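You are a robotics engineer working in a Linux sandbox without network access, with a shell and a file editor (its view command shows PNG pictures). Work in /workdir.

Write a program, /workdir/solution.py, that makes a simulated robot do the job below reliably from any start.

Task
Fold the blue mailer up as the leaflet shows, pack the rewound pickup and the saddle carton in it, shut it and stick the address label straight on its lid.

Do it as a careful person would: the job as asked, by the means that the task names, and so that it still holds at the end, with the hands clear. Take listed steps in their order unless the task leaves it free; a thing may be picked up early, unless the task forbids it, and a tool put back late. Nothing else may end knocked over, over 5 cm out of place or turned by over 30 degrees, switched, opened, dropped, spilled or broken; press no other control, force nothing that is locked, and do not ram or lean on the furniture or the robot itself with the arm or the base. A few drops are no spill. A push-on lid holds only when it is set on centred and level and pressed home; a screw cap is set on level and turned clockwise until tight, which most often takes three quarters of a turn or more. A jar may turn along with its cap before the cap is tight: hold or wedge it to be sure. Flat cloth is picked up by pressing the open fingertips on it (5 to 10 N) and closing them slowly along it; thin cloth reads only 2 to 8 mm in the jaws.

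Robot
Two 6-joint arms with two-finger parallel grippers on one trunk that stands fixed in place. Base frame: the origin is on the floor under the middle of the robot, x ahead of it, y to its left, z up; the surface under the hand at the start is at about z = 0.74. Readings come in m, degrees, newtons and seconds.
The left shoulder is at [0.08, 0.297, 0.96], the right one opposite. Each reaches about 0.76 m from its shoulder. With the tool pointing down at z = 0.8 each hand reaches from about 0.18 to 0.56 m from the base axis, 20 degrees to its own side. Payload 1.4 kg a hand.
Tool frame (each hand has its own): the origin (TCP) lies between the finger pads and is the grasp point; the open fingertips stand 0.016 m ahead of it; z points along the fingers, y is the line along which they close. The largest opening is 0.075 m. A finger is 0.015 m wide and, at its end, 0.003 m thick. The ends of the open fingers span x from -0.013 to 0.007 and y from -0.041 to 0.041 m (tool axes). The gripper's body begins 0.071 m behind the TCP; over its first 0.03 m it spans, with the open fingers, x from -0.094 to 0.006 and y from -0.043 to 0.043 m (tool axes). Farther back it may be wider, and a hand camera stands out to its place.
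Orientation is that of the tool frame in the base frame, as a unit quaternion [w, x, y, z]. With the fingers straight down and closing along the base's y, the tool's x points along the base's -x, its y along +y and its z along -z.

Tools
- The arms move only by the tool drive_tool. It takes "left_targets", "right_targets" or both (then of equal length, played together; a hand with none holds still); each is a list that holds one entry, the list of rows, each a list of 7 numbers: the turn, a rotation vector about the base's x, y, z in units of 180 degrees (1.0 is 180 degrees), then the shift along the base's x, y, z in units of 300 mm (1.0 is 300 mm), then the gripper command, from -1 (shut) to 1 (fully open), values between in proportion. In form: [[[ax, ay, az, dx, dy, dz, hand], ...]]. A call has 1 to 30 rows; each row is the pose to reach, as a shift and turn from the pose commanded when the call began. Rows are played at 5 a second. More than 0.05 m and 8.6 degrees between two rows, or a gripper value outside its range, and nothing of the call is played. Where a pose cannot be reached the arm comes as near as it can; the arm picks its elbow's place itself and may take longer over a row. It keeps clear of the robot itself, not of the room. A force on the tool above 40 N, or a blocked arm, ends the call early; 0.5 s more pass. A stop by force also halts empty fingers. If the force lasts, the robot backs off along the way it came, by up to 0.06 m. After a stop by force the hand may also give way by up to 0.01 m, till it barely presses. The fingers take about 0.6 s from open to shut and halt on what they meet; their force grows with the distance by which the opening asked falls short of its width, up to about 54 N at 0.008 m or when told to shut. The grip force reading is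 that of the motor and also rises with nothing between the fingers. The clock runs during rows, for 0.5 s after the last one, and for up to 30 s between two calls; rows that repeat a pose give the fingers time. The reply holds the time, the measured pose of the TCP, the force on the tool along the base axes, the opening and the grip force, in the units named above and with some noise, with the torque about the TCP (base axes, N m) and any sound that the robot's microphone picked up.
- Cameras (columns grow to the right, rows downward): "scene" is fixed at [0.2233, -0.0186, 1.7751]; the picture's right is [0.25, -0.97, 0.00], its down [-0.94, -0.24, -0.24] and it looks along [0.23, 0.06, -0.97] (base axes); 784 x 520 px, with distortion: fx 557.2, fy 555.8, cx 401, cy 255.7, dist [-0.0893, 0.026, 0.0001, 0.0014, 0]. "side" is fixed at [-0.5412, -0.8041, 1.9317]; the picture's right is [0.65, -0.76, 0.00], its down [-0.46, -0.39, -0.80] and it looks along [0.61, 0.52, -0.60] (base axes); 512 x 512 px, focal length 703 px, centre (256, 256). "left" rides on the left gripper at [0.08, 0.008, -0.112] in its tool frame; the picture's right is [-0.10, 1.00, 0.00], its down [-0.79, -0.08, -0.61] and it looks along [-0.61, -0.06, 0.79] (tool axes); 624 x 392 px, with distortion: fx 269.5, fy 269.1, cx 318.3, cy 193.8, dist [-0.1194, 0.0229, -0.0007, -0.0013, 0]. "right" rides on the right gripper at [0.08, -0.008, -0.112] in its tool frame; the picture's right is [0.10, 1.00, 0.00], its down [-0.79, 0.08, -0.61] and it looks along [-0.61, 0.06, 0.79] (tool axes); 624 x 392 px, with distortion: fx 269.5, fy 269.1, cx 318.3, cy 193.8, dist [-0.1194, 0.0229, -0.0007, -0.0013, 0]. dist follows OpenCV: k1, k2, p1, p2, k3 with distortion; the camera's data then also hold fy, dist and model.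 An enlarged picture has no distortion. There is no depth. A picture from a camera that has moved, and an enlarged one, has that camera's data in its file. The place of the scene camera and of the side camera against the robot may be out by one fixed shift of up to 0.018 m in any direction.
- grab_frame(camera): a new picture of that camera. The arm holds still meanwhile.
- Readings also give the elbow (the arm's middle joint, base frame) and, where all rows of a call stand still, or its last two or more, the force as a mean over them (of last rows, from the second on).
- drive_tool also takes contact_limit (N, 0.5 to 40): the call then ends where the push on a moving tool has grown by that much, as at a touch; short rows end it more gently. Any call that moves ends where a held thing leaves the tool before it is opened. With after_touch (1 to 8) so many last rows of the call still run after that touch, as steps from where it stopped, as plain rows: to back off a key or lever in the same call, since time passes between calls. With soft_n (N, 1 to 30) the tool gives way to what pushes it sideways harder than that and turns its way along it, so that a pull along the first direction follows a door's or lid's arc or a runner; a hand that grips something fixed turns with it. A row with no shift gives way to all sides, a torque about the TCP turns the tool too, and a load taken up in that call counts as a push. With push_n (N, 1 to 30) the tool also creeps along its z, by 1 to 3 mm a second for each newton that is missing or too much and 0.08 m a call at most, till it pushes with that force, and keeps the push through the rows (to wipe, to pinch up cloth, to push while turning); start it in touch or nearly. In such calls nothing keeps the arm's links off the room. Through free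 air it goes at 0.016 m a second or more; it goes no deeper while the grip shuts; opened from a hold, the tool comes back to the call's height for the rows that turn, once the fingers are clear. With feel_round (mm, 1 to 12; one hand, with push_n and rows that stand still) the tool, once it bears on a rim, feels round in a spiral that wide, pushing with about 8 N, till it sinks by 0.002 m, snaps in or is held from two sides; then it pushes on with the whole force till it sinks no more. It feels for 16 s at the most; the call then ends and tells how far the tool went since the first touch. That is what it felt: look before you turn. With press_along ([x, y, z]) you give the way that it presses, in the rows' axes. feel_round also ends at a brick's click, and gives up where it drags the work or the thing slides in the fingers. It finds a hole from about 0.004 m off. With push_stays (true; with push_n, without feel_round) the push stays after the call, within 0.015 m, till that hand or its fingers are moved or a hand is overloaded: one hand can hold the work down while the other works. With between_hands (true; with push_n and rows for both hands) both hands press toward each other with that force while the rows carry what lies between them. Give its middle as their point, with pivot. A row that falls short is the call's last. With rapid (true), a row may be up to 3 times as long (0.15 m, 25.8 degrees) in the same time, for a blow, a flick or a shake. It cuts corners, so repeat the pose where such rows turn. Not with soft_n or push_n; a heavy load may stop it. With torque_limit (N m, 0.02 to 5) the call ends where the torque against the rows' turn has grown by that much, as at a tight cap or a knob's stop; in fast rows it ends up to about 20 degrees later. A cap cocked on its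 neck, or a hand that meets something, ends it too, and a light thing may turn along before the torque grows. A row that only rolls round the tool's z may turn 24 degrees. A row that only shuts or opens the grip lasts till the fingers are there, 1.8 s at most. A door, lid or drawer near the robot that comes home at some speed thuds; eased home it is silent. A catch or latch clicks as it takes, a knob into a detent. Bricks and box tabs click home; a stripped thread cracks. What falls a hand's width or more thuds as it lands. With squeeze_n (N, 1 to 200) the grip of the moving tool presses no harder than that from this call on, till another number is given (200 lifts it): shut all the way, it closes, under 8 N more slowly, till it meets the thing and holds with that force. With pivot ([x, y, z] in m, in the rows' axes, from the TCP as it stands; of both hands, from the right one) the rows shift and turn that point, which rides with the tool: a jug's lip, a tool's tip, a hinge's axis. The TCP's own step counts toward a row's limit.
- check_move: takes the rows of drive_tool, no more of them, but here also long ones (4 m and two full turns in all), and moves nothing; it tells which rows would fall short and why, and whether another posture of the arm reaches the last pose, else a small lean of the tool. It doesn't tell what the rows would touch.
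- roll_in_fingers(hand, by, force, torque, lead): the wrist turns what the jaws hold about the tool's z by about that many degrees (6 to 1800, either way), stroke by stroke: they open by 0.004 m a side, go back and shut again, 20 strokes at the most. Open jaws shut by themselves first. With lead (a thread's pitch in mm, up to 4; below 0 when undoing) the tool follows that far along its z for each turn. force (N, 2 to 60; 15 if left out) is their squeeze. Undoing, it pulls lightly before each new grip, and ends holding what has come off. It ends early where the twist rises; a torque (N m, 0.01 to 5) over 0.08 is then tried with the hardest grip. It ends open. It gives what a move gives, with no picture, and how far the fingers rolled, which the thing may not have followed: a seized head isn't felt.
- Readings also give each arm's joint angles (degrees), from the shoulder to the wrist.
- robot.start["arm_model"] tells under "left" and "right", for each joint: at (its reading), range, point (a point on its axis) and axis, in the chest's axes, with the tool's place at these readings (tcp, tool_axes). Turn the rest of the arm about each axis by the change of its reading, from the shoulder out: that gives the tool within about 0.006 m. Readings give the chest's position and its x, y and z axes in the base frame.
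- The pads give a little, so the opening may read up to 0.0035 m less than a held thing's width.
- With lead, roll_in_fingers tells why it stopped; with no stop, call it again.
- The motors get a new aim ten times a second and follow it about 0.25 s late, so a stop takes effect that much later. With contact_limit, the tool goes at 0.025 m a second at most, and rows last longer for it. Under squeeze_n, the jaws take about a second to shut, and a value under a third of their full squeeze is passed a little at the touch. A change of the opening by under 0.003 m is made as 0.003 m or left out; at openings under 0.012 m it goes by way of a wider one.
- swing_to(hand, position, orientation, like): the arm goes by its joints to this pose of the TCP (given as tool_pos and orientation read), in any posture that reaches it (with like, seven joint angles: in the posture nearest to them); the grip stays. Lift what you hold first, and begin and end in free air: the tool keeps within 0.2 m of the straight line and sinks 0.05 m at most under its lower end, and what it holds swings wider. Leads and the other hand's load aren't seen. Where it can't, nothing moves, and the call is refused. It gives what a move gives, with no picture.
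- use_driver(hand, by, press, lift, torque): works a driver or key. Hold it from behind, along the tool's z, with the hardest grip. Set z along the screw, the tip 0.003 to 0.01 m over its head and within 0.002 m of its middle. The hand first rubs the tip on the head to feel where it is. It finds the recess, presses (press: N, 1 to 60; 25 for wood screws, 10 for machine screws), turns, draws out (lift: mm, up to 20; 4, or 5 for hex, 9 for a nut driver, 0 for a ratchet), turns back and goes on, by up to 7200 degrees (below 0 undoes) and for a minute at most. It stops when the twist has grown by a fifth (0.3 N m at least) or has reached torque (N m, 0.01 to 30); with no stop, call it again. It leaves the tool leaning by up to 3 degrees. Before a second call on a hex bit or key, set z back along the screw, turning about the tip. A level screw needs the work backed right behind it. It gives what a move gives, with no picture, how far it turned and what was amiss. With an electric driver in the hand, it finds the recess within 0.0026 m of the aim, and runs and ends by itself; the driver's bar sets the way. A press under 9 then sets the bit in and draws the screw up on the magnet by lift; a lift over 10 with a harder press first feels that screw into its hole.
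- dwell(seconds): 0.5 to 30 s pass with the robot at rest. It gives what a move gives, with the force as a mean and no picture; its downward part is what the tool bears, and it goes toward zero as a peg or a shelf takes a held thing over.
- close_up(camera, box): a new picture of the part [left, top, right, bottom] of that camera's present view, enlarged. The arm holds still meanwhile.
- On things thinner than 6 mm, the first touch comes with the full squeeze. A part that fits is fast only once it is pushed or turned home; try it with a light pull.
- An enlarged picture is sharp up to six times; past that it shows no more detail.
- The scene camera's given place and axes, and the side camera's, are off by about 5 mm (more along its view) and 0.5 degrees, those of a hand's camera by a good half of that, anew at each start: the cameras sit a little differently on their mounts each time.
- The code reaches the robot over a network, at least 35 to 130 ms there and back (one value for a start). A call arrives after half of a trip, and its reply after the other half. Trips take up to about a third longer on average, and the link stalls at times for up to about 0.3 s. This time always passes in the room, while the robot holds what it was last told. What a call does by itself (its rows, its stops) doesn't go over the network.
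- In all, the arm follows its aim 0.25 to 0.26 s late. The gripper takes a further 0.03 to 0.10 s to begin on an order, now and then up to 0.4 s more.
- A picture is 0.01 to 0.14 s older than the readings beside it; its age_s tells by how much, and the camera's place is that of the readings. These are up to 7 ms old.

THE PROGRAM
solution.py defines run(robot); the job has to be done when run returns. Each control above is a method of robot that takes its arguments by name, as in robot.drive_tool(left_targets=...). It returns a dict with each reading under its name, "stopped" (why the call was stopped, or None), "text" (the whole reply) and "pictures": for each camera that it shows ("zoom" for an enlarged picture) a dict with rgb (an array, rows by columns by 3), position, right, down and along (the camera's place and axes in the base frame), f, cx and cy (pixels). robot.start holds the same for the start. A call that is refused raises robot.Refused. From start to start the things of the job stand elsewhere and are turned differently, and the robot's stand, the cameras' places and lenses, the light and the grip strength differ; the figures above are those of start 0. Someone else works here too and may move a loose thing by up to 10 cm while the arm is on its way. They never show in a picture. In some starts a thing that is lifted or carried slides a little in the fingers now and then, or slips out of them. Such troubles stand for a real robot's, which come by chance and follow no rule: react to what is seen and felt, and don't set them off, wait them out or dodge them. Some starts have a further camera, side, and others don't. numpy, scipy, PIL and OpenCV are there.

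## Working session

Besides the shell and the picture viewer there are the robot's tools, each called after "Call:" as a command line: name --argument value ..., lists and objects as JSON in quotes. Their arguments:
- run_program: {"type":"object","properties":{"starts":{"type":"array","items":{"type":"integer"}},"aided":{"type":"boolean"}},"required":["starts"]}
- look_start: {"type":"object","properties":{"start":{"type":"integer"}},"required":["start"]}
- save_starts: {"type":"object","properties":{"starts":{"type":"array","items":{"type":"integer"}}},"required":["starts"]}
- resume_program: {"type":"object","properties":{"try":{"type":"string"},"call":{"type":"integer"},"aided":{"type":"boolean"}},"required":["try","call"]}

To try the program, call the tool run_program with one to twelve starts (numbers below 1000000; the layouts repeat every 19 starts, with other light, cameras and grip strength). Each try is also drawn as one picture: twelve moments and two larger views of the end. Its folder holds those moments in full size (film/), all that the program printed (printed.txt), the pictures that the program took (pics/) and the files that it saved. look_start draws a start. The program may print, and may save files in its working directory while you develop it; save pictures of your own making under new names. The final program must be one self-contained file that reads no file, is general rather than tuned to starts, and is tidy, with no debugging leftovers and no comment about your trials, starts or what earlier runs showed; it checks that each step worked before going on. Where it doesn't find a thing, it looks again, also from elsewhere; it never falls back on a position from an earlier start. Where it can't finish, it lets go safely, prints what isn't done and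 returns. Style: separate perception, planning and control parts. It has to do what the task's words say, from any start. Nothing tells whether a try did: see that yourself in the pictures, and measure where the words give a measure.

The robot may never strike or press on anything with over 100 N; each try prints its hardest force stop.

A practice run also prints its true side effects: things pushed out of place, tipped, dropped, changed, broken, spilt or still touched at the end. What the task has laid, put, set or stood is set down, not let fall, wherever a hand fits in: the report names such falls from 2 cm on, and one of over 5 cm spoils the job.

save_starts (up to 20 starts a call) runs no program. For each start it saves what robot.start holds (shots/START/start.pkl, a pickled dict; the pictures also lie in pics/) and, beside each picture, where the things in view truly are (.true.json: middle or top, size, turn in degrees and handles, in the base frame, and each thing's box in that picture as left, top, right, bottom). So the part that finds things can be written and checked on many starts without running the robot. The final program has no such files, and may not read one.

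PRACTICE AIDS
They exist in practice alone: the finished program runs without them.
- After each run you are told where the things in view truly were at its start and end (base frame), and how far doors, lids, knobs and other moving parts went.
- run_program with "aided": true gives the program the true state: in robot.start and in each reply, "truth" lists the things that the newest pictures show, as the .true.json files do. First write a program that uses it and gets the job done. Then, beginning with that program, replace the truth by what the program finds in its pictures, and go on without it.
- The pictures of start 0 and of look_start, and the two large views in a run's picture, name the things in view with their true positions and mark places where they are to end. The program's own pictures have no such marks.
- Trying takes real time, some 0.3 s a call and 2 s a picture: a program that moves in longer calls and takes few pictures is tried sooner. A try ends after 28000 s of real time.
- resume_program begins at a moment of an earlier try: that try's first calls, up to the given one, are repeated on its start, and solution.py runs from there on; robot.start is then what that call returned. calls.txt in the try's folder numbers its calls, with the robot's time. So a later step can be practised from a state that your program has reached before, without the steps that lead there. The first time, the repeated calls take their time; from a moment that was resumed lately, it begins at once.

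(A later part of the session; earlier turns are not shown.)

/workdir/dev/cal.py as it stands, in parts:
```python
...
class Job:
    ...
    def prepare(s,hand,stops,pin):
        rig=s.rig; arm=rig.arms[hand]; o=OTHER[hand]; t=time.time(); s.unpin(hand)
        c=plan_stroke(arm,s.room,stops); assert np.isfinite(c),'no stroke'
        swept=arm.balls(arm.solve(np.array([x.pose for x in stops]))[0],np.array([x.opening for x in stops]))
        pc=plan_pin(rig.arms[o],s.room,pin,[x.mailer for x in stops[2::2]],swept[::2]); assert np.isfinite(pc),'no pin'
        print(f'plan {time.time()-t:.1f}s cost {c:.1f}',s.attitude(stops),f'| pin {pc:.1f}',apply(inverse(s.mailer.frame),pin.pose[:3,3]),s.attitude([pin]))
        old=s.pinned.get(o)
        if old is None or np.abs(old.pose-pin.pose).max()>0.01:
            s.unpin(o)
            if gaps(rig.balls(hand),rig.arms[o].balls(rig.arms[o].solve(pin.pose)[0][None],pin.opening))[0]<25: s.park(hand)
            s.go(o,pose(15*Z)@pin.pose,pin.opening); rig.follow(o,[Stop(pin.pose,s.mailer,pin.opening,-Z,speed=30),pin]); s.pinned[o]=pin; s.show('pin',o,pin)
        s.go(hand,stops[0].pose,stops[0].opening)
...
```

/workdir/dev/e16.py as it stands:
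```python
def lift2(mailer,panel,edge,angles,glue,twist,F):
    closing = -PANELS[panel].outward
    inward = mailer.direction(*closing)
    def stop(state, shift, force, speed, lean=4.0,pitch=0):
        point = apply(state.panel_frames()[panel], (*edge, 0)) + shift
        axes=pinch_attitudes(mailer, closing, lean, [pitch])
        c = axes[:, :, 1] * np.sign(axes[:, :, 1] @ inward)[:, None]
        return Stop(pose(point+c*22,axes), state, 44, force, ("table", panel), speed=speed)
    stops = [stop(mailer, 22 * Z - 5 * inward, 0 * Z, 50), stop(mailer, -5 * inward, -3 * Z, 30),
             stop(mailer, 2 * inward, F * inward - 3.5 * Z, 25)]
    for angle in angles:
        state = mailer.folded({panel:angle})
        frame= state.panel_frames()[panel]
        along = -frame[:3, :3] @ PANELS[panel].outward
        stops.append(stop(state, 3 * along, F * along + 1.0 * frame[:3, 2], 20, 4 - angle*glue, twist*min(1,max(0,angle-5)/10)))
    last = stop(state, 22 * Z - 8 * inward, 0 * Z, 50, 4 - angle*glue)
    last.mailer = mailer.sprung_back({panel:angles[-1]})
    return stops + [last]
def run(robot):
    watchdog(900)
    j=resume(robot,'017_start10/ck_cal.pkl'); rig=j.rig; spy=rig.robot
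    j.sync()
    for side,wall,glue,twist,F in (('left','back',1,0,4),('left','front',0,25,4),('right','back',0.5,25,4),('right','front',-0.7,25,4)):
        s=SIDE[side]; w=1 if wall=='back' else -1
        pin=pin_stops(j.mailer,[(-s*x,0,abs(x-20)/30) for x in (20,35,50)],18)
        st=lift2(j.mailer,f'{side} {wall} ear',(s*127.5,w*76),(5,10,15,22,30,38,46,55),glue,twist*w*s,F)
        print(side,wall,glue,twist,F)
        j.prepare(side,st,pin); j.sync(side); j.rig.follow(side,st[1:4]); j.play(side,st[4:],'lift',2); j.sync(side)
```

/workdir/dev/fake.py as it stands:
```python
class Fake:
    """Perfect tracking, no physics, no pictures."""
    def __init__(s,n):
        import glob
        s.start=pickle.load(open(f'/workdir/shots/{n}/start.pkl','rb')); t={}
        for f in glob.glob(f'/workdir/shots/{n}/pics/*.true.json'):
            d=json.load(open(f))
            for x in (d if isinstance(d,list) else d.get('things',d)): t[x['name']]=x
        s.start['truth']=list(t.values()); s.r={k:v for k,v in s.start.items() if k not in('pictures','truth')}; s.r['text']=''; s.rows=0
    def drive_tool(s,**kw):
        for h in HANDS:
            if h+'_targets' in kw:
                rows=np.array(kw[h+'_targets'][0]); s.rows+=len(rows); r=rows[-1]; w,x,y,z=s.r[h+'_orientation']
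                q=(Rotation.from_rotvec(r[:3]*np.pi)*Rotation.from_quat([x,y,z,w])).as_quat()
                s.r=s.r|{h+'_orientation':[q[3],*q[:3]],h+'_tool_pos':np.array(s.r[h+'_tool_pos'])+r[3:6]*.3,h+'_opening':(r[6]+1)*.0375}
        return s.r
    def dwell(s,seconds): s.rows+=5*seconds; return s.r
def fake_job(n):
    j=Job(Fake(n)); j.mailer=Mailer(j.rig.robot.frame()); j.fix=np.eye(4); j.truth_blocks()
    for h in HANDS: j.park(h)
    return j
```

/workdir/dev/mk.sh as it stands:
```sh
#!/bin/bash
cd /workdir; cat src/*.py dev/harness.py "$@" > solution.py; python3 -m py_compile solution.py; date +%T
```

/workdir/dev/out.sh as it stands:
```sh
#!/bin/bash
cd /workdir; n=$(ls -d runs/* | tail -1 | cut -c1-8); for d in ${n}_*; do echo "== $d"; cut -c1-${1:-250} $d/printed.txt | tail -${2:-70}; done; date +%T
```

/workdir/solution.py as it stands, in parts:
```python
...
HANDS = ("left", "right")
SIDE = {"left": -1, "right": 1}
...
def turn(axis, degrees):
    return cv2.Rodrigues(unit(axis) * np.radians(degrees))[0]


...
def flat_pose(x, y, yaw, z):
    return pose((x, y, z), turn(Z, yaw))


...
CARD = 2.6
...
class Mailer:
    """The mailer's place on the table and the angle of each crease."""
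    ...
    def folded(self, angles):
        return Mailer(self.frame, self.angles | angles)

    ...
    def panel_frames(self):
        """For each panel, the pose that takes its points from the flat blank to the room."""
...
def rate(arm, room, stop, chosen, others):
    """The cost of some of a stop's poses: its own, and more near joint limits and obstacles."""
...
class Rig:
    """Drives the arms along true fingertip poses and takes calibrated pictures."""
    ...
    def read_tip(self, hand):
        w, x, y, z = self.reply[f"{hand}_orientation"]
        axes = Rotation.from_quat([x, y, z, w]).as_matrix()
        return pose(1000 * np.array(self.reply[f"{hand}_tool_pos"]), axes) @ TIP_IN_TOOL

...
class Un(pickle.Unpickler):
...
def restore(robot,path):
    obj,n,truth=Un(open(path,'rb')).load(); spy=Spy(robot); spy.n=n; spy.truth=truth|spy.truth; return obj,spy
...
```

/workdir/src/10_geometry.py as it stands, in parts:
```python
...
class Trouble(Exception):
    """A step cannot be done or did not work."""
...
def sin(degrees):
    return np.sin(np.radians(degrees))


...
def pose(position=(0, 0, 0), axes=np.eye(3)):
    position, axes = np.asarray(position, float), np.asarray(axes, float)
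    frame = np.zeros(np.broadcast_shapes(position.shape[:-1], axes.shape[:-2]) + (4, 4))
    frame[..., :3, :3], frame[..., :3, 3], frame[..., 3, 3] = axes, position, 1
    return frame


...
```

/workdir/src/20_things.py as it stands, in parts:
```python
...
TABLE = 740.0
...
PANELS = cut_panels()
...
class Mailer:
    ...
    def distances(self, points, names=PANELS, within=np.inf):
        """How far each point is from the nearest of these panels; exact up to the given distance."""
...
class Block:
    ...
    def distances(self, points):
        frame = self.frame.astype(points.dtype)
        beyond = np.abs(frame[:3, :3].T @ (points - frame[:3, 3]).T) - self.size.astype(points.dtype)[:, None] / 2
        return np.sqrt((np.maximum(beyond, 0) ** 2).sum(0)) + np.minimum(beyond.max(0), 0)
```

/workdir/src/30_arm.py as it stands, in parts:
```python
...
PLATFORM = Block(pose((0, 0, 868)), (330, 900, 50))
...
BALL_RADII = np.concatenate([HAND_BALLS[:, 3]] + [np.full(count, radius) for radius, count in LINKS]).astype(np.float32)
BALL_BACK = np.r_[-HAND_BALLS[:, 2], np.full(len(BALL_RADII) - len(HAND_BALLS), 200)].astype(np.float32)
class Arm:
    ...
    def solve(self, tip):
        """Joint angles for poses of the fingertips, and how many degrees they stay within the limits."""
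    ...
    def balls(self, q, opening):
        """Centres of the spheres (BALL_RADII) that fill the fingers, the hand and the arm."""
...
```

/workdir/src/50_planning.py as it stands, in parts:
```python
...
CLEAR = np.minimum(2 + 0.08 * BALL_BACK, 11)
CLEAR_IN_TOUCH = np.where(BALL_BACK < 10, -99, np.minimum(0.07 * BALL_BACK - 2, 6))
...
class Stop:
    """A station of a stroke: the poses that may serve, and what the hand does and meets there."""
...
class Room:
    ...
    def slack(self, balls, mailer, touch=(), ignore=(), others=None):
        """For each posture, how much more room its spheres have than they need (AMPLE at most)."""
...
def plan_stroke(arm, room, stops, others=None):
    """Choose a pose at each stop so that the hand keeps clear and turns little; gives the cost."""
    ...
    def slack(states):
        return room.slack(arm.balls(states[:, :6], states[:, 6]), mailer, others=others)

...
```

```bash
cd /workdir; cat > dev/dry.py <<'E'
import sys
exec(open('/workdir/solution.py').read()); exec(open('/workdir/dev/fake.py').read())
os.makedirs('/tmp/dry',exist_ok=True); os.chdir('/tmp/dry')
_resume=resume
def resume(robot,path):
    job,spy=restore(robot,'/workdir/runs/'+path); job.rig.robot=spy
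    robot.r=robot.r|{k:v for k,v in job.rig.reply.items() if k not in('truth','text')}; spy.truth=Un(open('/workdir/runs/'+path,'rb')).load()[2]; return job
def _sync(s,cam='scene',name=None,move=True): pass
Job.sync=_sync; Job.show=lambda *a,**k: None
def _play(s,hand,stops,tag='',every=1,**k): s.rig.follow(hand,stops); s.mailer=stops[-1].mailer
Job.play=_play
Rig.tip=lambda s,h: s.want[h] if h in getattr(s,'want',{}) else s.read_tip(h)
_follow=Rig.follow
def follow(s,hand,stops,*a,**k):
    r=_follow(s,hand,stops,*a,**k); s.want=getattr(s,'want',{})|{hand:stops[-1].pose}; return r
Rig.follow=follow
def checkpoint(*a): pass
f=Fake(int(sys.argv[1]) if len(sys.argv)>1 else 10); run(f); print('sim s',f.rows/5)
E
sed -i "s/s.r\['text'\]=''/s.r['text']='time'/" dev/fake.py
sed -i "s/('left','back',1,0,4)/('left','back',0.7,0,4)/; s/38,46,55/38,46/" dev/e16.py; dev/mk.sh dev/cal.py dev/e16.py; timeout 100 python3 dev/dry.py
```

```text
20:53:57
left back 0.7 0 4Traceback (most recent call last):
  File "/workdir/dev/dry.py", line 18, in <module>
    f=Fake(int(sys.argv[1]) if len(sys.argv)>1 else 10); run(f); print('sim s',f.rows/5)
                                                         ~~~^^^
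  File "<string>", line 1155, in run
  File "<string>", line 1113, in prepare
AssertionError: no stroke
```

```bash
cd /workdir; python3 - <<'E'
s=open('dev/cal.py').read()
s=s.replace("c=plan_stroke(arm,s.room,stops); assert np.isfinite(c),'no stroke'","c=plan_stroke(arm,s.room,stops)\n        if not np.isfinite(c): why(arm,s.room,stops); raise Trouble('no stroke')")
s+='''
def why(arm,room,stops,others=None):
    for i,st in enumerate(stops):
        ok=np.flatnonzero(np.isfinite(st.cost)); q,js=arm.solve(st.poses[ok]); g=js>4; o=f'stop {i}: n {len(ok)} joints ok {g.sum()} (best {js.max(initial=-99):.0f})'
        if g.any():
            b=arm.balls(q[g],st.opening); sl=room.slack(b,st.mailer,st.touch,st.ignore,others); k=sl.argmax(); o+=f' room ok {(sl>-3).sum()} (best {sl.max():.1f})'
            if sl.max()<0:
                c=b[k]; parts={n:st.mailer.distances(c,[n])-BALL_RADII-(CLEAR_IN_TOUCH if n in st.touch else CLEAR) for n in PANELS if n not in st.ignore}
                parts|={n:B.distances(c)-BALL_RADII-CLEAR for n,B in (room.blocks|{'platform':PLATFORM}).items() if n not in st.ignore}
                parts['table']=c[:,2]-BALL_RADII-TABLE-(CLEAR_IN_TOUCH if 'table' in st.touch else CLEAR)
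                o+=' '+' '.join(f'{n}:{v.min():.0f}(back {BALL_BACK[v.argmin()]:.0f})' for n,v in parts.items() if v.min()<0)
            if (sl>-3).any(): continue
        print(o)
'''
open('dev/cal.py','w').write(s)
E
dev/mk.sh dev/cal.py dev/e16.py; timeout 100 python3 dev/dry.py 2>&1 | head
```

```text
20:54:08
left back 0.7 0 4
stop 6: n 2 joints ok 0 (best -4)
stop 7: n 2 joints ok 0 (best -2)
stop 8: n 2 joints ok 0 (best -7)
stop 9: n 2 joints ok 0 (best -90)
stop 10: n 2 joints ok 0 (best -90)
Traceback (most recent call last):
  File "/workdir/dev/dry.py", line 18, in <module>
    f=Fake(int(sys.argv[1]) if len(sys.argv)>1 else 10); run(f); print('sim s',f.rows/5)
                                                         ~~~^^^
```

```bash
cd /workdir; sed -i "s/(('left','back',0.7,0,4),.*):/(('left','back',0,-25,4),('left','front',-0.8,25,4),('right','back',0,25,4),('right','front',-0.8,25,4)):/" dev/e16.py; dev/mk.sh dev/cal.py dev/e16.py; timeout 100 python3 dev/dry.py 2>&1 | head -20
```

```text
20:54:17
left back 0 -25 4
plan 0.1s cost 1.2 4@180c-90 . . . 13@-107c-89 25@-99c-88 . . . . 4@180c-90 | pin 0.1 [20.   0.   3.7] 12@-0c-112
left front -0.8 25 4
stop 0: n 2 joints ok 2 (best 51) room ok 0 (best -27.8) platform:-25(back 138)
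stop 1: n 2 joints ok 2 (best 55) room ok 0 (best -33.7) platform:-31(back 130)
stop 2: n 2 joints ok 2 (best 54) room ok 0 (best -32.9) front:-2(back 2) platform:-30(back 130)
stop 3: n 2 joints ok 2 (best 57) room ok 0 (best -33.9) platform:-31(back 130)
stop 4: n 2 joints ok 2 (best 52) room ok 0 (best -43.7) platform:-41(back 130)
stop 5: n 2 joints ok 2 (best 47) room ok 0 (best -40.1) platform:-37(back 139)
stop 6: n 2 joints ok 2 (best 43) room ok 0 (best -41.2) platform:-38(back 139)
stop 7: n 2 joints ok 2 (best 37) room ok 0 (best -43.7) platform:-41(back 138)
stop 8: n 2 joints ok 2 (best 31) room ok 0 (best -46.0) platform:-43(back 138)
stop 9: n 2 joints ok 2 (best 27) room ok 0 (best -46.6) platform:-44(back 138)
stop 10: n 2 joints ok 2 (best 39) room ok 0 (best -13.6) platform:-11(back 138)
Traceback (most recent call last):
  File "/workdir/dev/dry.py", line 18, in <module>
    f=Fake(int(sys.argv[1]) if len(sys.argv)>1 else 10); run(f); print('sim s',f.rows/5)
                                                         ~~~^^^
  File "<string>", line 1169, in run
  File "<string>", line 1114, in prepare
```

```bash
cd /workdir; python3 - <<'E'
s=open('dev/e16.py').read()
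s=s.replace("glue,twist,F):\n    closing","glue,twist,F,p0=0):\n    closing").replace("lean, [pitch])","lean, [pitch+p0])").replace("return Stop(pose(point+c*22,axes)","return Stop(pose(point+c*22+6.5*sin(abs(p0))*Z,axes)")
s=s.replace("glue,twist*w*s,F)","glue,twist*s*(-1 if w<0 else 1),F,-20*s*(w<0))")
s=s.replace("('left','front',-0.8,25,4),('right','back',0,25,4),('right','front',-0.8,25,4)","('left','front',-0.8,20,4),('right','back',-0.8,25,4),('right','front',0,20,4)")
open('dev/e16.py','w').write(s)
E
dev/mk.sh dev/cal.py dev/e16.py; timeout 100 python3 dev/dry.py 2>&1 | head -20
```

```text
20:54:44
left back 0 -25 4
plan 0.1s cost 1.2 4@180c-90 . . . 13@-107c-89 25@-99c-88 . . . . 4@180c-90 | pin 0.1 [20.   0.   3.7] 12@-0c-112
left front -0.8 20 4
stop 0: n 2 joints ok 2 (best 49) room ok 0 (best -55.1) platform:-52(back 135)
stop 1: n 2 joints ok 2 (best 49) room ok 0 (best -36.4) platform:-33(back 138)
stop 2: n 2 joints ok 2 (best 48) room ok 0 (best -36.4) front:-1(back 2) platform:-33(back 138)
stop 3: n 2 joints ok 2 (best 49) room ok 0 (best -41.1) platform:-38(back 138)
stop 4: n 2 joints ok 2 (best 45) room ok 0 (best -31.7) platform:-29(back 139)
stop 5: n 2 joints ok 2 (best 41) room ok 0 (best -34.4) platform:-31(back 139)
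stop 6: n 2 joints ok 2 (best 40) room ok 0 (best -35.5) platform:-32(back 139)
stop 7: n 2 joints ok 2 (best 35) room ok 0 (best -36.6) platform:-34(back 139)
stop 8: n 2 joints ok 2 (best 30) room ok 0 (best -38.6) platform:-36(back 139)
stop 9: n 2 joints ok 2 (best 29) room ok 0 (best -38.9) platform:-36(back 139)
stop 10: n 2 joints ok 2 (best 27) room ok 0 (best -40.2) platform:-37(back 138)
Traceback (most recent call last):
  File "/workdir/dev/dry.py", line 18, in <module>
    f=Fake(int(sys.argv[1]) if len(sys.argv)>1 else 10); run(f); print('sim s',f.rows/5)
                                                         ~~~^^^
  File "<string>", line 1169, in run
  File "<string>", line 1114, in prepare
```

```bash
cd /workdir; sed -i "s/glue,twist\*s\*(-1 if w<0 else 1),F,-20\*s\*(w<0))/glue,twist*s,F,20*s*(w<0))/" dev/e16.py; dev/mk.sh dev/cal.py dev/e16.py; timeout 100 python3 dev/dry.py 2>&1 | head -20
```

```text
20:54:54
left back 0 -25 4
plan 0.1s cost 1.2 4@180c-90 . . . 13@-107c-89 25@-99c-88 . . . . 4@180c-90 | pin 0.1 [20.   0.   3.7] 12@-0c-112
left front -0.8 20 4
stop 5: n 2 joints ok 1 (best 25) room ok 0 (best -7.9) left back ear:-2(back 104) left outer:-8(back 74) left top:-7(back 74) left inner:-4(back 74) table:-1(back 74)
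stop 6: n 2 joints ok 1 (best 29) room ok 0 (best -4.1) left front ear:-0(back 12) left outer:-4(back 74) left top:-3(back 74) left inner:-0(back 74)
Traceback (most recent call last):
  File "/workdir/dev/dry.py", line 18, in <module>
    f=Fake(int(sys.argv[1]) if len(sys.argv)>1 else 10); run(f); print('sim s',f.rows/5)
                                                         ~~~^^^
  File "<string>", line 1169, in run
  File "<string>", line 1114, in prepare
Trouble: no stroke
```

```bash
cd /workdir; sed -i "s/('left','front',-0.8,20,4)/('left','front',-0.8,10,4)/; s/('right','front',0,20,4)/('right','front',0,0,4)/" dev/e16.py; dev/mk.sh dev/cal.py dev/e16.py; timeout 100 python3 dev/dry.py 2>&1 | head -20
```

```text
20:55:01
left back 0 -25 4
plan 0.1s cost 1.2 4@180c-90 . . . 13@-107c-89 25@-99c-88 . . . . 4@180c-90 | pin 0.1 [20.   0.   3.7] 12@-0c-112
left front -0.8 10 4
plan 0.1s cost 1.4 20@101c-91 . . 21@111c-93 28@114c-96 34@116c-99 36@123c-102 40@129c-105 44@134c-108 49@139c-111 45@151c-103 | pin 0.1 [20.   0.   3.7] 12@-0c-112
right back -0.8 25 4
stop 5: n 2 joints ok 0 (best 2)
stop 6: n 2 joints ok 0 (best -0)
stop 7: n 2 joints ok 0 (best -4)
stop 8: n 2 joints ok 0 (best -8)
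stop 9: n 2 joints ok 0 (best -14)
Traceback (most recent call last):
  File "/workdir/dev/dry.py", line 18, in <module>
    f=Fake(int(sys.argv[1]) if len(sys.argv)>1 else 10); run(f); print('sim s',f.rows/5)
                                                         ~~~^^^
  File "<string>", line 1169, in run
  File "<string>", line 1114, in prepare
Trouble: no stroke
```

```bash
cd /workdir; sed -i "s/('right','back',-0.8,25,4)/('right','back',-0.8,-25,4)/" dev/e16.py; dev/mk.sh dev/cal.py dev/e16.py; timeout 100 python3 dev/dry.py 2>&1 | tail -8
```

```text
20:55:08
plan 0.1s cost 1.2 4@180c-90 . . . 13@-107c-89 25@-99c-88 . . . . 4@180c-90 | pin 0.1 [20.   0.   3.7] 12@-0c-112
left front -0.8 10 4
plan 0.0s cost 1.4 20@101c-91 . . 21@111c-93 28@114c-96 34@116c-99 36@123c-102 40@129c-105 44@134c-108 49@139c-111 45@151c-103 | pin 0.1 [20.   0.   3.7] 12@-0c-112
right back -0.8 -25 4
plan 0.1s cost 1.2 4@-0c-90 . . 8@-0c-90 17@-47c-93 29@-59c-97 33@-52c-100 37@-45c-102 42@-40c-105 47@-36c-107 41@0c-90 | pin 0.0 [-20.   -0.    2.6] 0@-180c-68
right front 0 0 4
plan 0.0s cost 0.9 20@79c-89 . . . . . . . . . . | pin 0.1 [-20.   -0.    3.2] 12@180c-90
sim s 59.6
```

Call:
resume_program --try "017_start10" --call 31 --aided true

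```text
start 10: the program ran to its end; ended at 149 s after 42 calls; force stops 0; side effects: ret box is still touched; picture: runs/021_start10/film.png
truly, at the start (base frame, m): blue mailer middle [0.341, -0.142, 0.741], turned -83.0 degrees; rewound pickup middle [0.349, 0.169, 0.748], turned 118.0 degrees; blue mailer inside top [0.345, -0.142, 0.743], turned -83.0 degrees; saddle carton middle [0.472, 0.221, 0.748], turned 7.0 degrees; address label middle [0.416, -0.404, 0.815], turned -108.0 degrees; blue mailer right wall top middle [0.358, -0.286, 0.741], turned to -0.0 degrees (shut 90.0, open 0.0); blue mailer right inner wall middle [0.362, -0.317, 0.741], turned to -0.0 degrees (shut 90.0, open 0.0); blue mailer right outer wall middle [0.355, -0.254, 0.741], turned to -0.0 degrees (shut 90.0, open 0.0); blue mailer right back ear middle [0.432, -0.234, 0.741], turned to 0.0 degrees (shut 90.0, open 0.0); blue mailer right front ear middle [0.275, -0.253, 0.741], turned to -0.0 degrees (shut 90.0, open 0.0); label feeder middle [0.457, -0.417, 0.777], turned -108.0 degrees; blue mailer left inner wall middle [0.32, 0.033, 0.741], turned to -0.0 degrees (shut 90.0, open 0.0); blue mailer left wall top middle [0.324, 0.002, 0.741], turned to -0.0 degrees (shut 90.0, open 0.0); blue mailer right lid wing middle [0.511, -0.216, 0.741], turned to 0.0 degrees (shut 90.0, open 0.0); blue mailer back wall middle [0.421, -0.133, 0.741], turned to -0.0 degrees (shut 90.0, open 0.0); blue mailer front wall middle [0.262, -0.152, 0.741], turned to 0.0 degrees (shut 90.0, open 0.0)
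truly, at the end (base frame, m): blue mailer middle [0.341, -0.142, 0.741], turned -83.0 degrees; rewound pickup middle [0.349, 0.169, 0.748], turned 118.0 degrees; blue mailer inside top [0.345, -0.142, 0.743], turned -83.0 degrees; saddle carton middle [0.472, 0.221, 0.748], turned 7.0 degrees; address label middle [0.416, -0.404, 0.815], turned -108.0 degrees; blue mailer right front ear middle [0.275, -0.253, 0.746], turned to 12.5 degrees (shut 90.0, open 0.0); blue mailer front wall middle [0.262, -0.152, 0.741], turned to 0.0 degrees (shut 90.0, open 0.0); blue mailer left outer wall middle [0.328, -0.03, 0.741], turned to 0.0 degrees (shut 90.0, open 0.0); blue mailer back wall middle [0.421, -0.133, 0.741], turned to 0.0 degrees (shut 90.0, open 0.0); blue mailer right outer wall middle [0.355, -0.254, 0.741], turned to 0.0 degrees (shut 90.0, open 0.0); blue mailer left front ear middle [0.25, -0.05, 0.743], turned to 3.3 degrees (shut 90.0, open 0.0); blue mailer left back ear middle [0.408, -0.031, 0.745], turned to 9.7 degrees (shut 90.0, open 0.0); blue mailer right wall top middle [0.358, -0.286, 0.742], turned to -0.0 degrees (shut 90.0, open 0.0); blue mailer left wall top middle [0.324, 0.002, 0.742], turned to -0.0 degrees (shut 90.0, open 0.0); blue mailer right inner wall middle [0.362, -0.317, 0.742], turned to -0.0 degrees (shut 90.0, open 0.0); blue mailer left inner wall middle [0.32, 0.033, 0.742], turned to -0.0 degrees (shut 90.0, open 0.0)
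truly, parts that move: blue mailer right wall top turns from 90 (shut) to 0 (open) degrees: -0 at the start, -0 to -0 on the way, -0 at the end; blue mailer right inner wall turns from 90 (shut) to 0 (open) degrees: -0 at the start, -0 to -0 on the way, -0 at the end; blue mailer right outer wall turns from 90 (shut) to 0 (open) degrees: -0 at the start, -0 to -0 on the way, 0 at the end; blue mailer right back ear turns from 90 (shut) to 0 (open) degrees: 0 at the start, 0 to 32.8 on the way, 10.7 at the end; blue mailer right front ear turns from 90 (shut) to 0 (open) degrees: -0 at the start, -0 to 35.6 on the way, 12.5 at the end; blue mailer left inner wall turns from 90 (shut) to 0 (open) degrees: -0 at the start, -0 to -0 on the way, -0 at the end; blue mailer left wall top turns from 90 (shut) to 0 (open) degrees: -0 at the start, -0 to -0 on the way, -0 at the end; blue mailer right lid wing turns from 90 (shut) to 0 (open) degrees: 0 at the start, 0 to 0 on the way, 0 at the end
left back 0 -25 4
plan 0.1s cost 1.2 4@180c-90 . . . 13@-107c-89 25@-99c-88 . . . . 4@180c-90 | pin 0.1 [20.   0.   3.7] 12@-0c-112
[34] pin   r[22 0 1] e[2.4 -0.2 -2.9] F[0.5 0.7 17.3] M[0 0]y0t0 
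[38] lift1  l[-101  75  11] e[0.7 -1.4 -2.6] F[1.6 1.8 -3.9] M[0 0]y0t0 lbe=7
[39] lift3  l[-100  75  16] e[-2.3 -1.5 -8.1] F[-4.6 0.2 -1.1] M[0 0]y0t0 lbe=14
[40] lift5  l[-96 74 24] e[-6.5 -1.6 -9.6] F[-5. -0.1 -0.4] M[0 0]y0t0 lbe=26
[41] lift6  l[-99 76 59] e[1. -0.4 0.7] F[-3.3 -4.8 -0.2] M[0 0]y0t0 lbe=10
left front -0.8 10 4
plan 0.1s cost 1.4 20@101c-91 . . 21@111c-93 28@114c-96 34@116c-99 36@123c-102 40@129c-105 44@134c-108 49@139c-111 45@151c-103 | pin 0.1 [20.   0.   3.7] 12@-0c-112
[46] lift1  l[-101 -73  20] e[1.1 3.3 -0.1] F[-5. -1.4 0.7] M[0 0]y0t0 lfe=12
[47] lift3  l[-103 -73  25] e[-3.4 3.1 -9.6] F[-0.3 1.8 -1.6] M[0 0]y0t0 lfe=14
[48] lift5  l[-105 -74  33] e[-9.5  2.5 -15.7] F[-2.8 1.9 -1.3] M[0 0]y0t0 lfe=20
[49] lift6  l[-106 -76  70] e[-0.8 -0.1 -2.7] F[1.9 2.3 -1.4] M[0 0]y0t0 lfe=3
right back -0.8 -25 4
plan 0.9s cost 1.2 4@-0c-90 . . 8@-0c-90 17@-47c-93 29@-59c-97 33@-52c-100 37@-45c-102 42@-40c-105 47@-36c-107 41@0c-90 | pin 0.0 [-20.   -0.    2.6] 0@-180c-68
[54] pin   l[-24  0 -1] e[-4.3 -0.1 -3.5] F[0.8 0.4 16.9] M[0 0]y0t0 
[58] lift1  r[103 74 15] e[0.4 -1.7 -2.5] F[4.1 2.8 -0.8] M[0 0]y0t0 rbe=9
[59] lift3  r[102 74 29] e[2.1 -1.8 -3.6] F[2. -1.4 1.4] M[0 0]y0t0 rbe=22
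[60] lift5  r[101 74 41] e[5.4 -1.6 -5.8] F[3.3 -1.7 3.1] M[0 0]y0t0 rbe=33
[61] lift6  r[104 77 72] e[-1.7 0.6 1.5] F[0.1 -2.4 0.2] M[0 0]y0t0 rbe=11
right front 0 0 4
plan 0.0s cost 0.9 20@79c-89 . . . . . . . . . . | pin 0.1 [-20.   -0.    3.2] 12@180c-90
[65] pin   l[-24 -3 -1] e[-4. -2.6 -4.5] F[-1.2 -1.4 16.7] M[0 0]y0t0 
[69] lift1  r[102 -71 11] e[0.6 5.1 -4.3] F[4.  0.9 -1.5] M[0 0]y0t0 rfe=8
[70] lift3  r[100 -71 21] e[2.4 5.1 -5.4] F[4.7 0.6 -1.5] M[0 0]y0t0 rfe=21
[71] lift5  r[94 -71 31] e[4.5 4.9 -5.2] F[3.5 0.5 0.6] M[0 0]y0t0 rfe=36
[72] lift6  r[99 -77 59] e[-1.2 -0.7 -0.8] F[0.1 -3.4 0.4] M[0 0]y0t0 rfe=12
```

```bash
cd /workdir; dev/out.sh 150 100 | head -24
```

```text
== runs/021_start10
left back 0 -25 4
plan 0.1s cost 1.2 4@180c-90 . . . 13@-107c-89 25@-99c-88 . . . . 4@180c-90 | pin 0.1 [20.   0.   3.7] 12@-0c-112
[34] pin   r[22 0 1] e[2.4 -0.2 -2.9] F[0.5 0.7 17.3] M[0 0]y0t0 
[38] lift1  l[-101  75  11] e[0.7 -1.4 -2.6] F[1.6 1.8 -3.9] M[0 0]y0t0 lbe=7
[39] lift3  l[-100  75  16] e[-2.3 -1.5 -8.1] F[-4.6 0.2 -1.1] M[0 0]y0t0 lbe=14
[40] lift5  l[-96 74 24] e[-6.5 -1.6 -9.6] F[-5. -0.1 -0.4] M[0 0]y0t0 lbe=26
[41] lift6  l[-99 76 59] e[1. -0.4 0.7] F[-3.3 -4.8 -0.2] M[0 0]y0t0 lbe=10
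left front -0.8 10 4
plan 0.1s cost 1.4 20@101c-91 . . 21@111c-93 28@114c-96 34@116c-99 36@123c-102 40@129c-105 44@134c-108 49@139c-111 45@151c-103 | pin 0.1 [20.   0.   3
[46] lift1  l[-101 -73  20] e[1.1 3.3 -0.1] F[-5. -1.4 0.7] M[0 0]y0t0 lfe=12
[47] lift3  l[-103 -73  25] e[-3.4 3.1 -9.6] F[-0.3 1.8 -1.6] M[0 0]y0t0 lfe=14
[48] lift5  l[-105 -74  33] e[-9.5  2.5 -15.7] F[-2.8 1.9 -1.3] M[0 0]y0t0 lfe=20
[49] lift6  l[-106 -76  70] e[-0.8 -0.1 -2.7] F[1.9 2.3 -1.4] M[0 0]y0t0 lfe=3
right back -0.8 -25 4
plan 0.9s cost 1.2 4@-0c-90 . . 8@-0c-90 17@-47c-93 29@-59c-97 33@-52c-100 37@-45c-102 42@-40c-105 47@-36c-107 41@0c-90 | pin 0.0 [-20.   -0.    2.6] 
[54] pin   l[-24  0 -1] e[-4.3 -0.1 -3.5] F[0.8 0.4 16.9] M[0 0]y0t0 
[58] lift1  r[103 74 15] e[0.4 -1.7 -2.5] F[4.1 2.8 -0.8] M[0 0]y0t0 rbe=9
[59] lift3  r[102 74 29] e[2.1 -1.8 -3.6] F[2. -1.4 1.4] M[0 0]y0t0 rbe=22
[60] lift5  r[101 74 41] e[5.4 -1.6 -5.8] F[3.3 -1.7 3.1] M[0 0]y0t0 rbe=33
[61] lift6  r[104 77 72] e[-1.7 0.6 1.5] F[0.1 -2.4 0.2] M[0 0]y0t0 rbe=11
right front 0 0 4
plan 0.0s cost 0.9 20@79c-89 . . . . . . . . . . | pin 0.1 [-20.   -0.    3.2] 12@180c-90
[65] pin   l[-24 -3 -1] e[-4. -2.6 -4.5] F[-1.2 -1.4 16.7] M[0 0]y0t0 
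```

```bash
cd /workdir
cat > /tmp/t.py <<'E'
exec(open('/workdir/solution.py').read()); exec(open('/workdir/dev/fake.py').read())
def grip_pose(mailer,panel,tip,slant,sign):
    fr=mailer.panel_frames()[panel]; P=PANELS[panel]
    back=turn(Z,slant)@P.outward
    return fr@pose((*tip,CARD/2),np.c_[np.cross(sign*Z,-back),sign*Z,-back])
def test(j,m,wall,side,hand,al,sign,phis):
    s,w=SIDE[side],1 if wall=='back' else -1; ear=f'{side} {wall} ear'; arm=j.rig.arms[hand]
    ok=[]
    for phi in phis:
        ths=np.arange(0,61,10) if phi<=90 else np.arange(0,21,10)
        st=Stop([grip_pose(m.folded({wall:phi,ear:t}),ear,(s*93,w*78),al*s*w,sign) for t in ths],m.folded({wall:phi}),2,touch=('table',wall),ignore=(ear,))
        c=rate(arm,j.room,st,np.arange(len(ths)),None); ok.append(np.isfinite(c).any())
    return ''.join('#' if o else '.' for o in ok)
j=fake_job(10); j.room.blocks={}
phis=[0,10,20,35,50,65,80,95,110,125,141]
for x,y,yaw in [(341,-142,-83),(300,0,-90),(380,0,-90),(380,80,-90),(380,-80,-90),(380,0,-60),(380,0,-120),(250,0,-90)]:
    m=Mailer(flat_pose(x,y,yaw,TABLE))
    for wall in ('back','front'):
        for side in HANDS:
            print((x,y,yaw),wall[0],side[0],' '.join(f'{al}:'+max((test(j,m,wall,side,side,al,sg,phis) for sg in (1,-1)),key=lambda s:s.count('#')) for al in (0,15,30,45,60,75)))
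E
timeout 500 python3 /tmp/t.py
```

```text
(341, -142, -83) b l 0:#####...... 15:######..... 30:.######.... 45:........... 60:........... 75:...........
(341, -142, -83) b r 0:#####...... 15:######..... 30:..#####.... 45:....####... 60:........... 75:...........
(341, -142, -83) f l 0:..###...... 15:...###..... 30:....###.... 45:.....###### 60:.....###### 75:......####.
(341, -142, -83) f r 0:####....... 15:#.###...... 30:##.###..... 45:....####... 60:.....#####. 75:.....#####.
(300, 0, -90) b l 0:#####...... 15:######..... 30:#######.... 45:...#.###... 60:........... 75:...........
(300, 0, -90) b r 0:#####...... 15:######..... 30:#######.... 45:...#.###... 60:........... 75:...........
(300, 0, -90) f l 0:...#....... 15:....#...... 30:.....##.... 45:......##### 60:......##### 75:......#####
(300, 0, -90) f r 0:...#....... 15:....#...... 30:....##..... 45:......##### 60:......##### 75:......#####
(380, 0, -90) b l 0:#####...... 15:######..... 30:..#####.... 45:....####... 60:........... 75:...........
(380, 0, -90) b r 0:#####...... 15:######..... 30:..#####.... 45:....####... 60:........... 75:...........
(380, 0, -90) f l 0:####....... 15:#####...... 30:...####.... 45:...######## 60:....####### 75:....######.
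(380, 0, -90) f r 0:####....... 15:#####...... 30:#..###..... 45:...######## 60:....####### 75:....######.
(380, 80, -90) b l 0:#####...... 15:######..... 30:..#####.... 45:....####... 60:........... 75:...........
(380, 80, -90) b r 0:#####...... 15:######..... 30:..#####.... 45:.....#..... 60:........... 75:...........
(380, 80, -90) f l 0:####....... 15:#####...... 30:##.###..... 45:....######. 60:....######. 75:....######.
(380, 80, -90) f r 0:####....... 15:#####...... 30:..#####.... 45:...######## 60:....####### 75:....######.
(380, -80, -90) b l 0:#####...... 15:######..... 30:..#####.... 45:.....#..... 60:........... 75:...........
(380, -80, -90) b r 0:#####...... 15:######..... 30:..#####.... 45:....####... 60:........... 75:...........
(380, -80, -90) f l 0:####....... 15:#####...... 30:..#####.... 45:...######## 60:....####### 75:....######.
(380, -80, -90) f r 0:####....... 15:#####...... 30:##.###..... 45:....######. 60:....######. 75:....######.
(380, 0, -60) b l 0:#####...... 15:######..... 30:#######.... 45:........... 60:........... 75:...........
(380, 0, -60) b r 0:.####...... 15:...###..... 30:....###.... 45:.....###... 60:........... 75:...........
(380, 0, -60) f l 0:..###...... 15:...###..... 30:....###.... 45:....####### 60:.....###### 75:.....######
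(380, 0, -60) f r 0:###........ 15:####....... 30:#####...... 45:########... 60:.########.. 75:..#######..
(380, 0, -120) b l 0:.####...... 15:...###..... 30:....###.... 45:.....###... 60:........... 75:...........
(380, 0, -120) b r 0:#####...... 15:######..... 30:#######.... 45:........... 60:........... 75:...........
(380, 0, -120) f l 0:###........ 15:####....... 30:#####...... 45:########... 60:.########.. 75:..#######..
(380, 0, -120) f r 0:..###...... 15:...###..... 30:....###.... 45:....####### 60:.....###### 75:.....######
(250, 0, -90) b l 0:####....... 15:######..... 30:#######.... 45:...#.###... 60:........... 75:...........
(250, 0, -90) b r 0:####....... 15:######..... 30:#######.... 45:...#.###... 60:........... 75:...........
(250, 0, -90) f l 0:........... 15:....#...... 30:.....#..... 45:.......#### 60:......##### 75:.......####
(250, 0, -90) f r 0:........... 15:....#...... 30:.....#..... 45:.......#### 60:......##### 75:.......####
```

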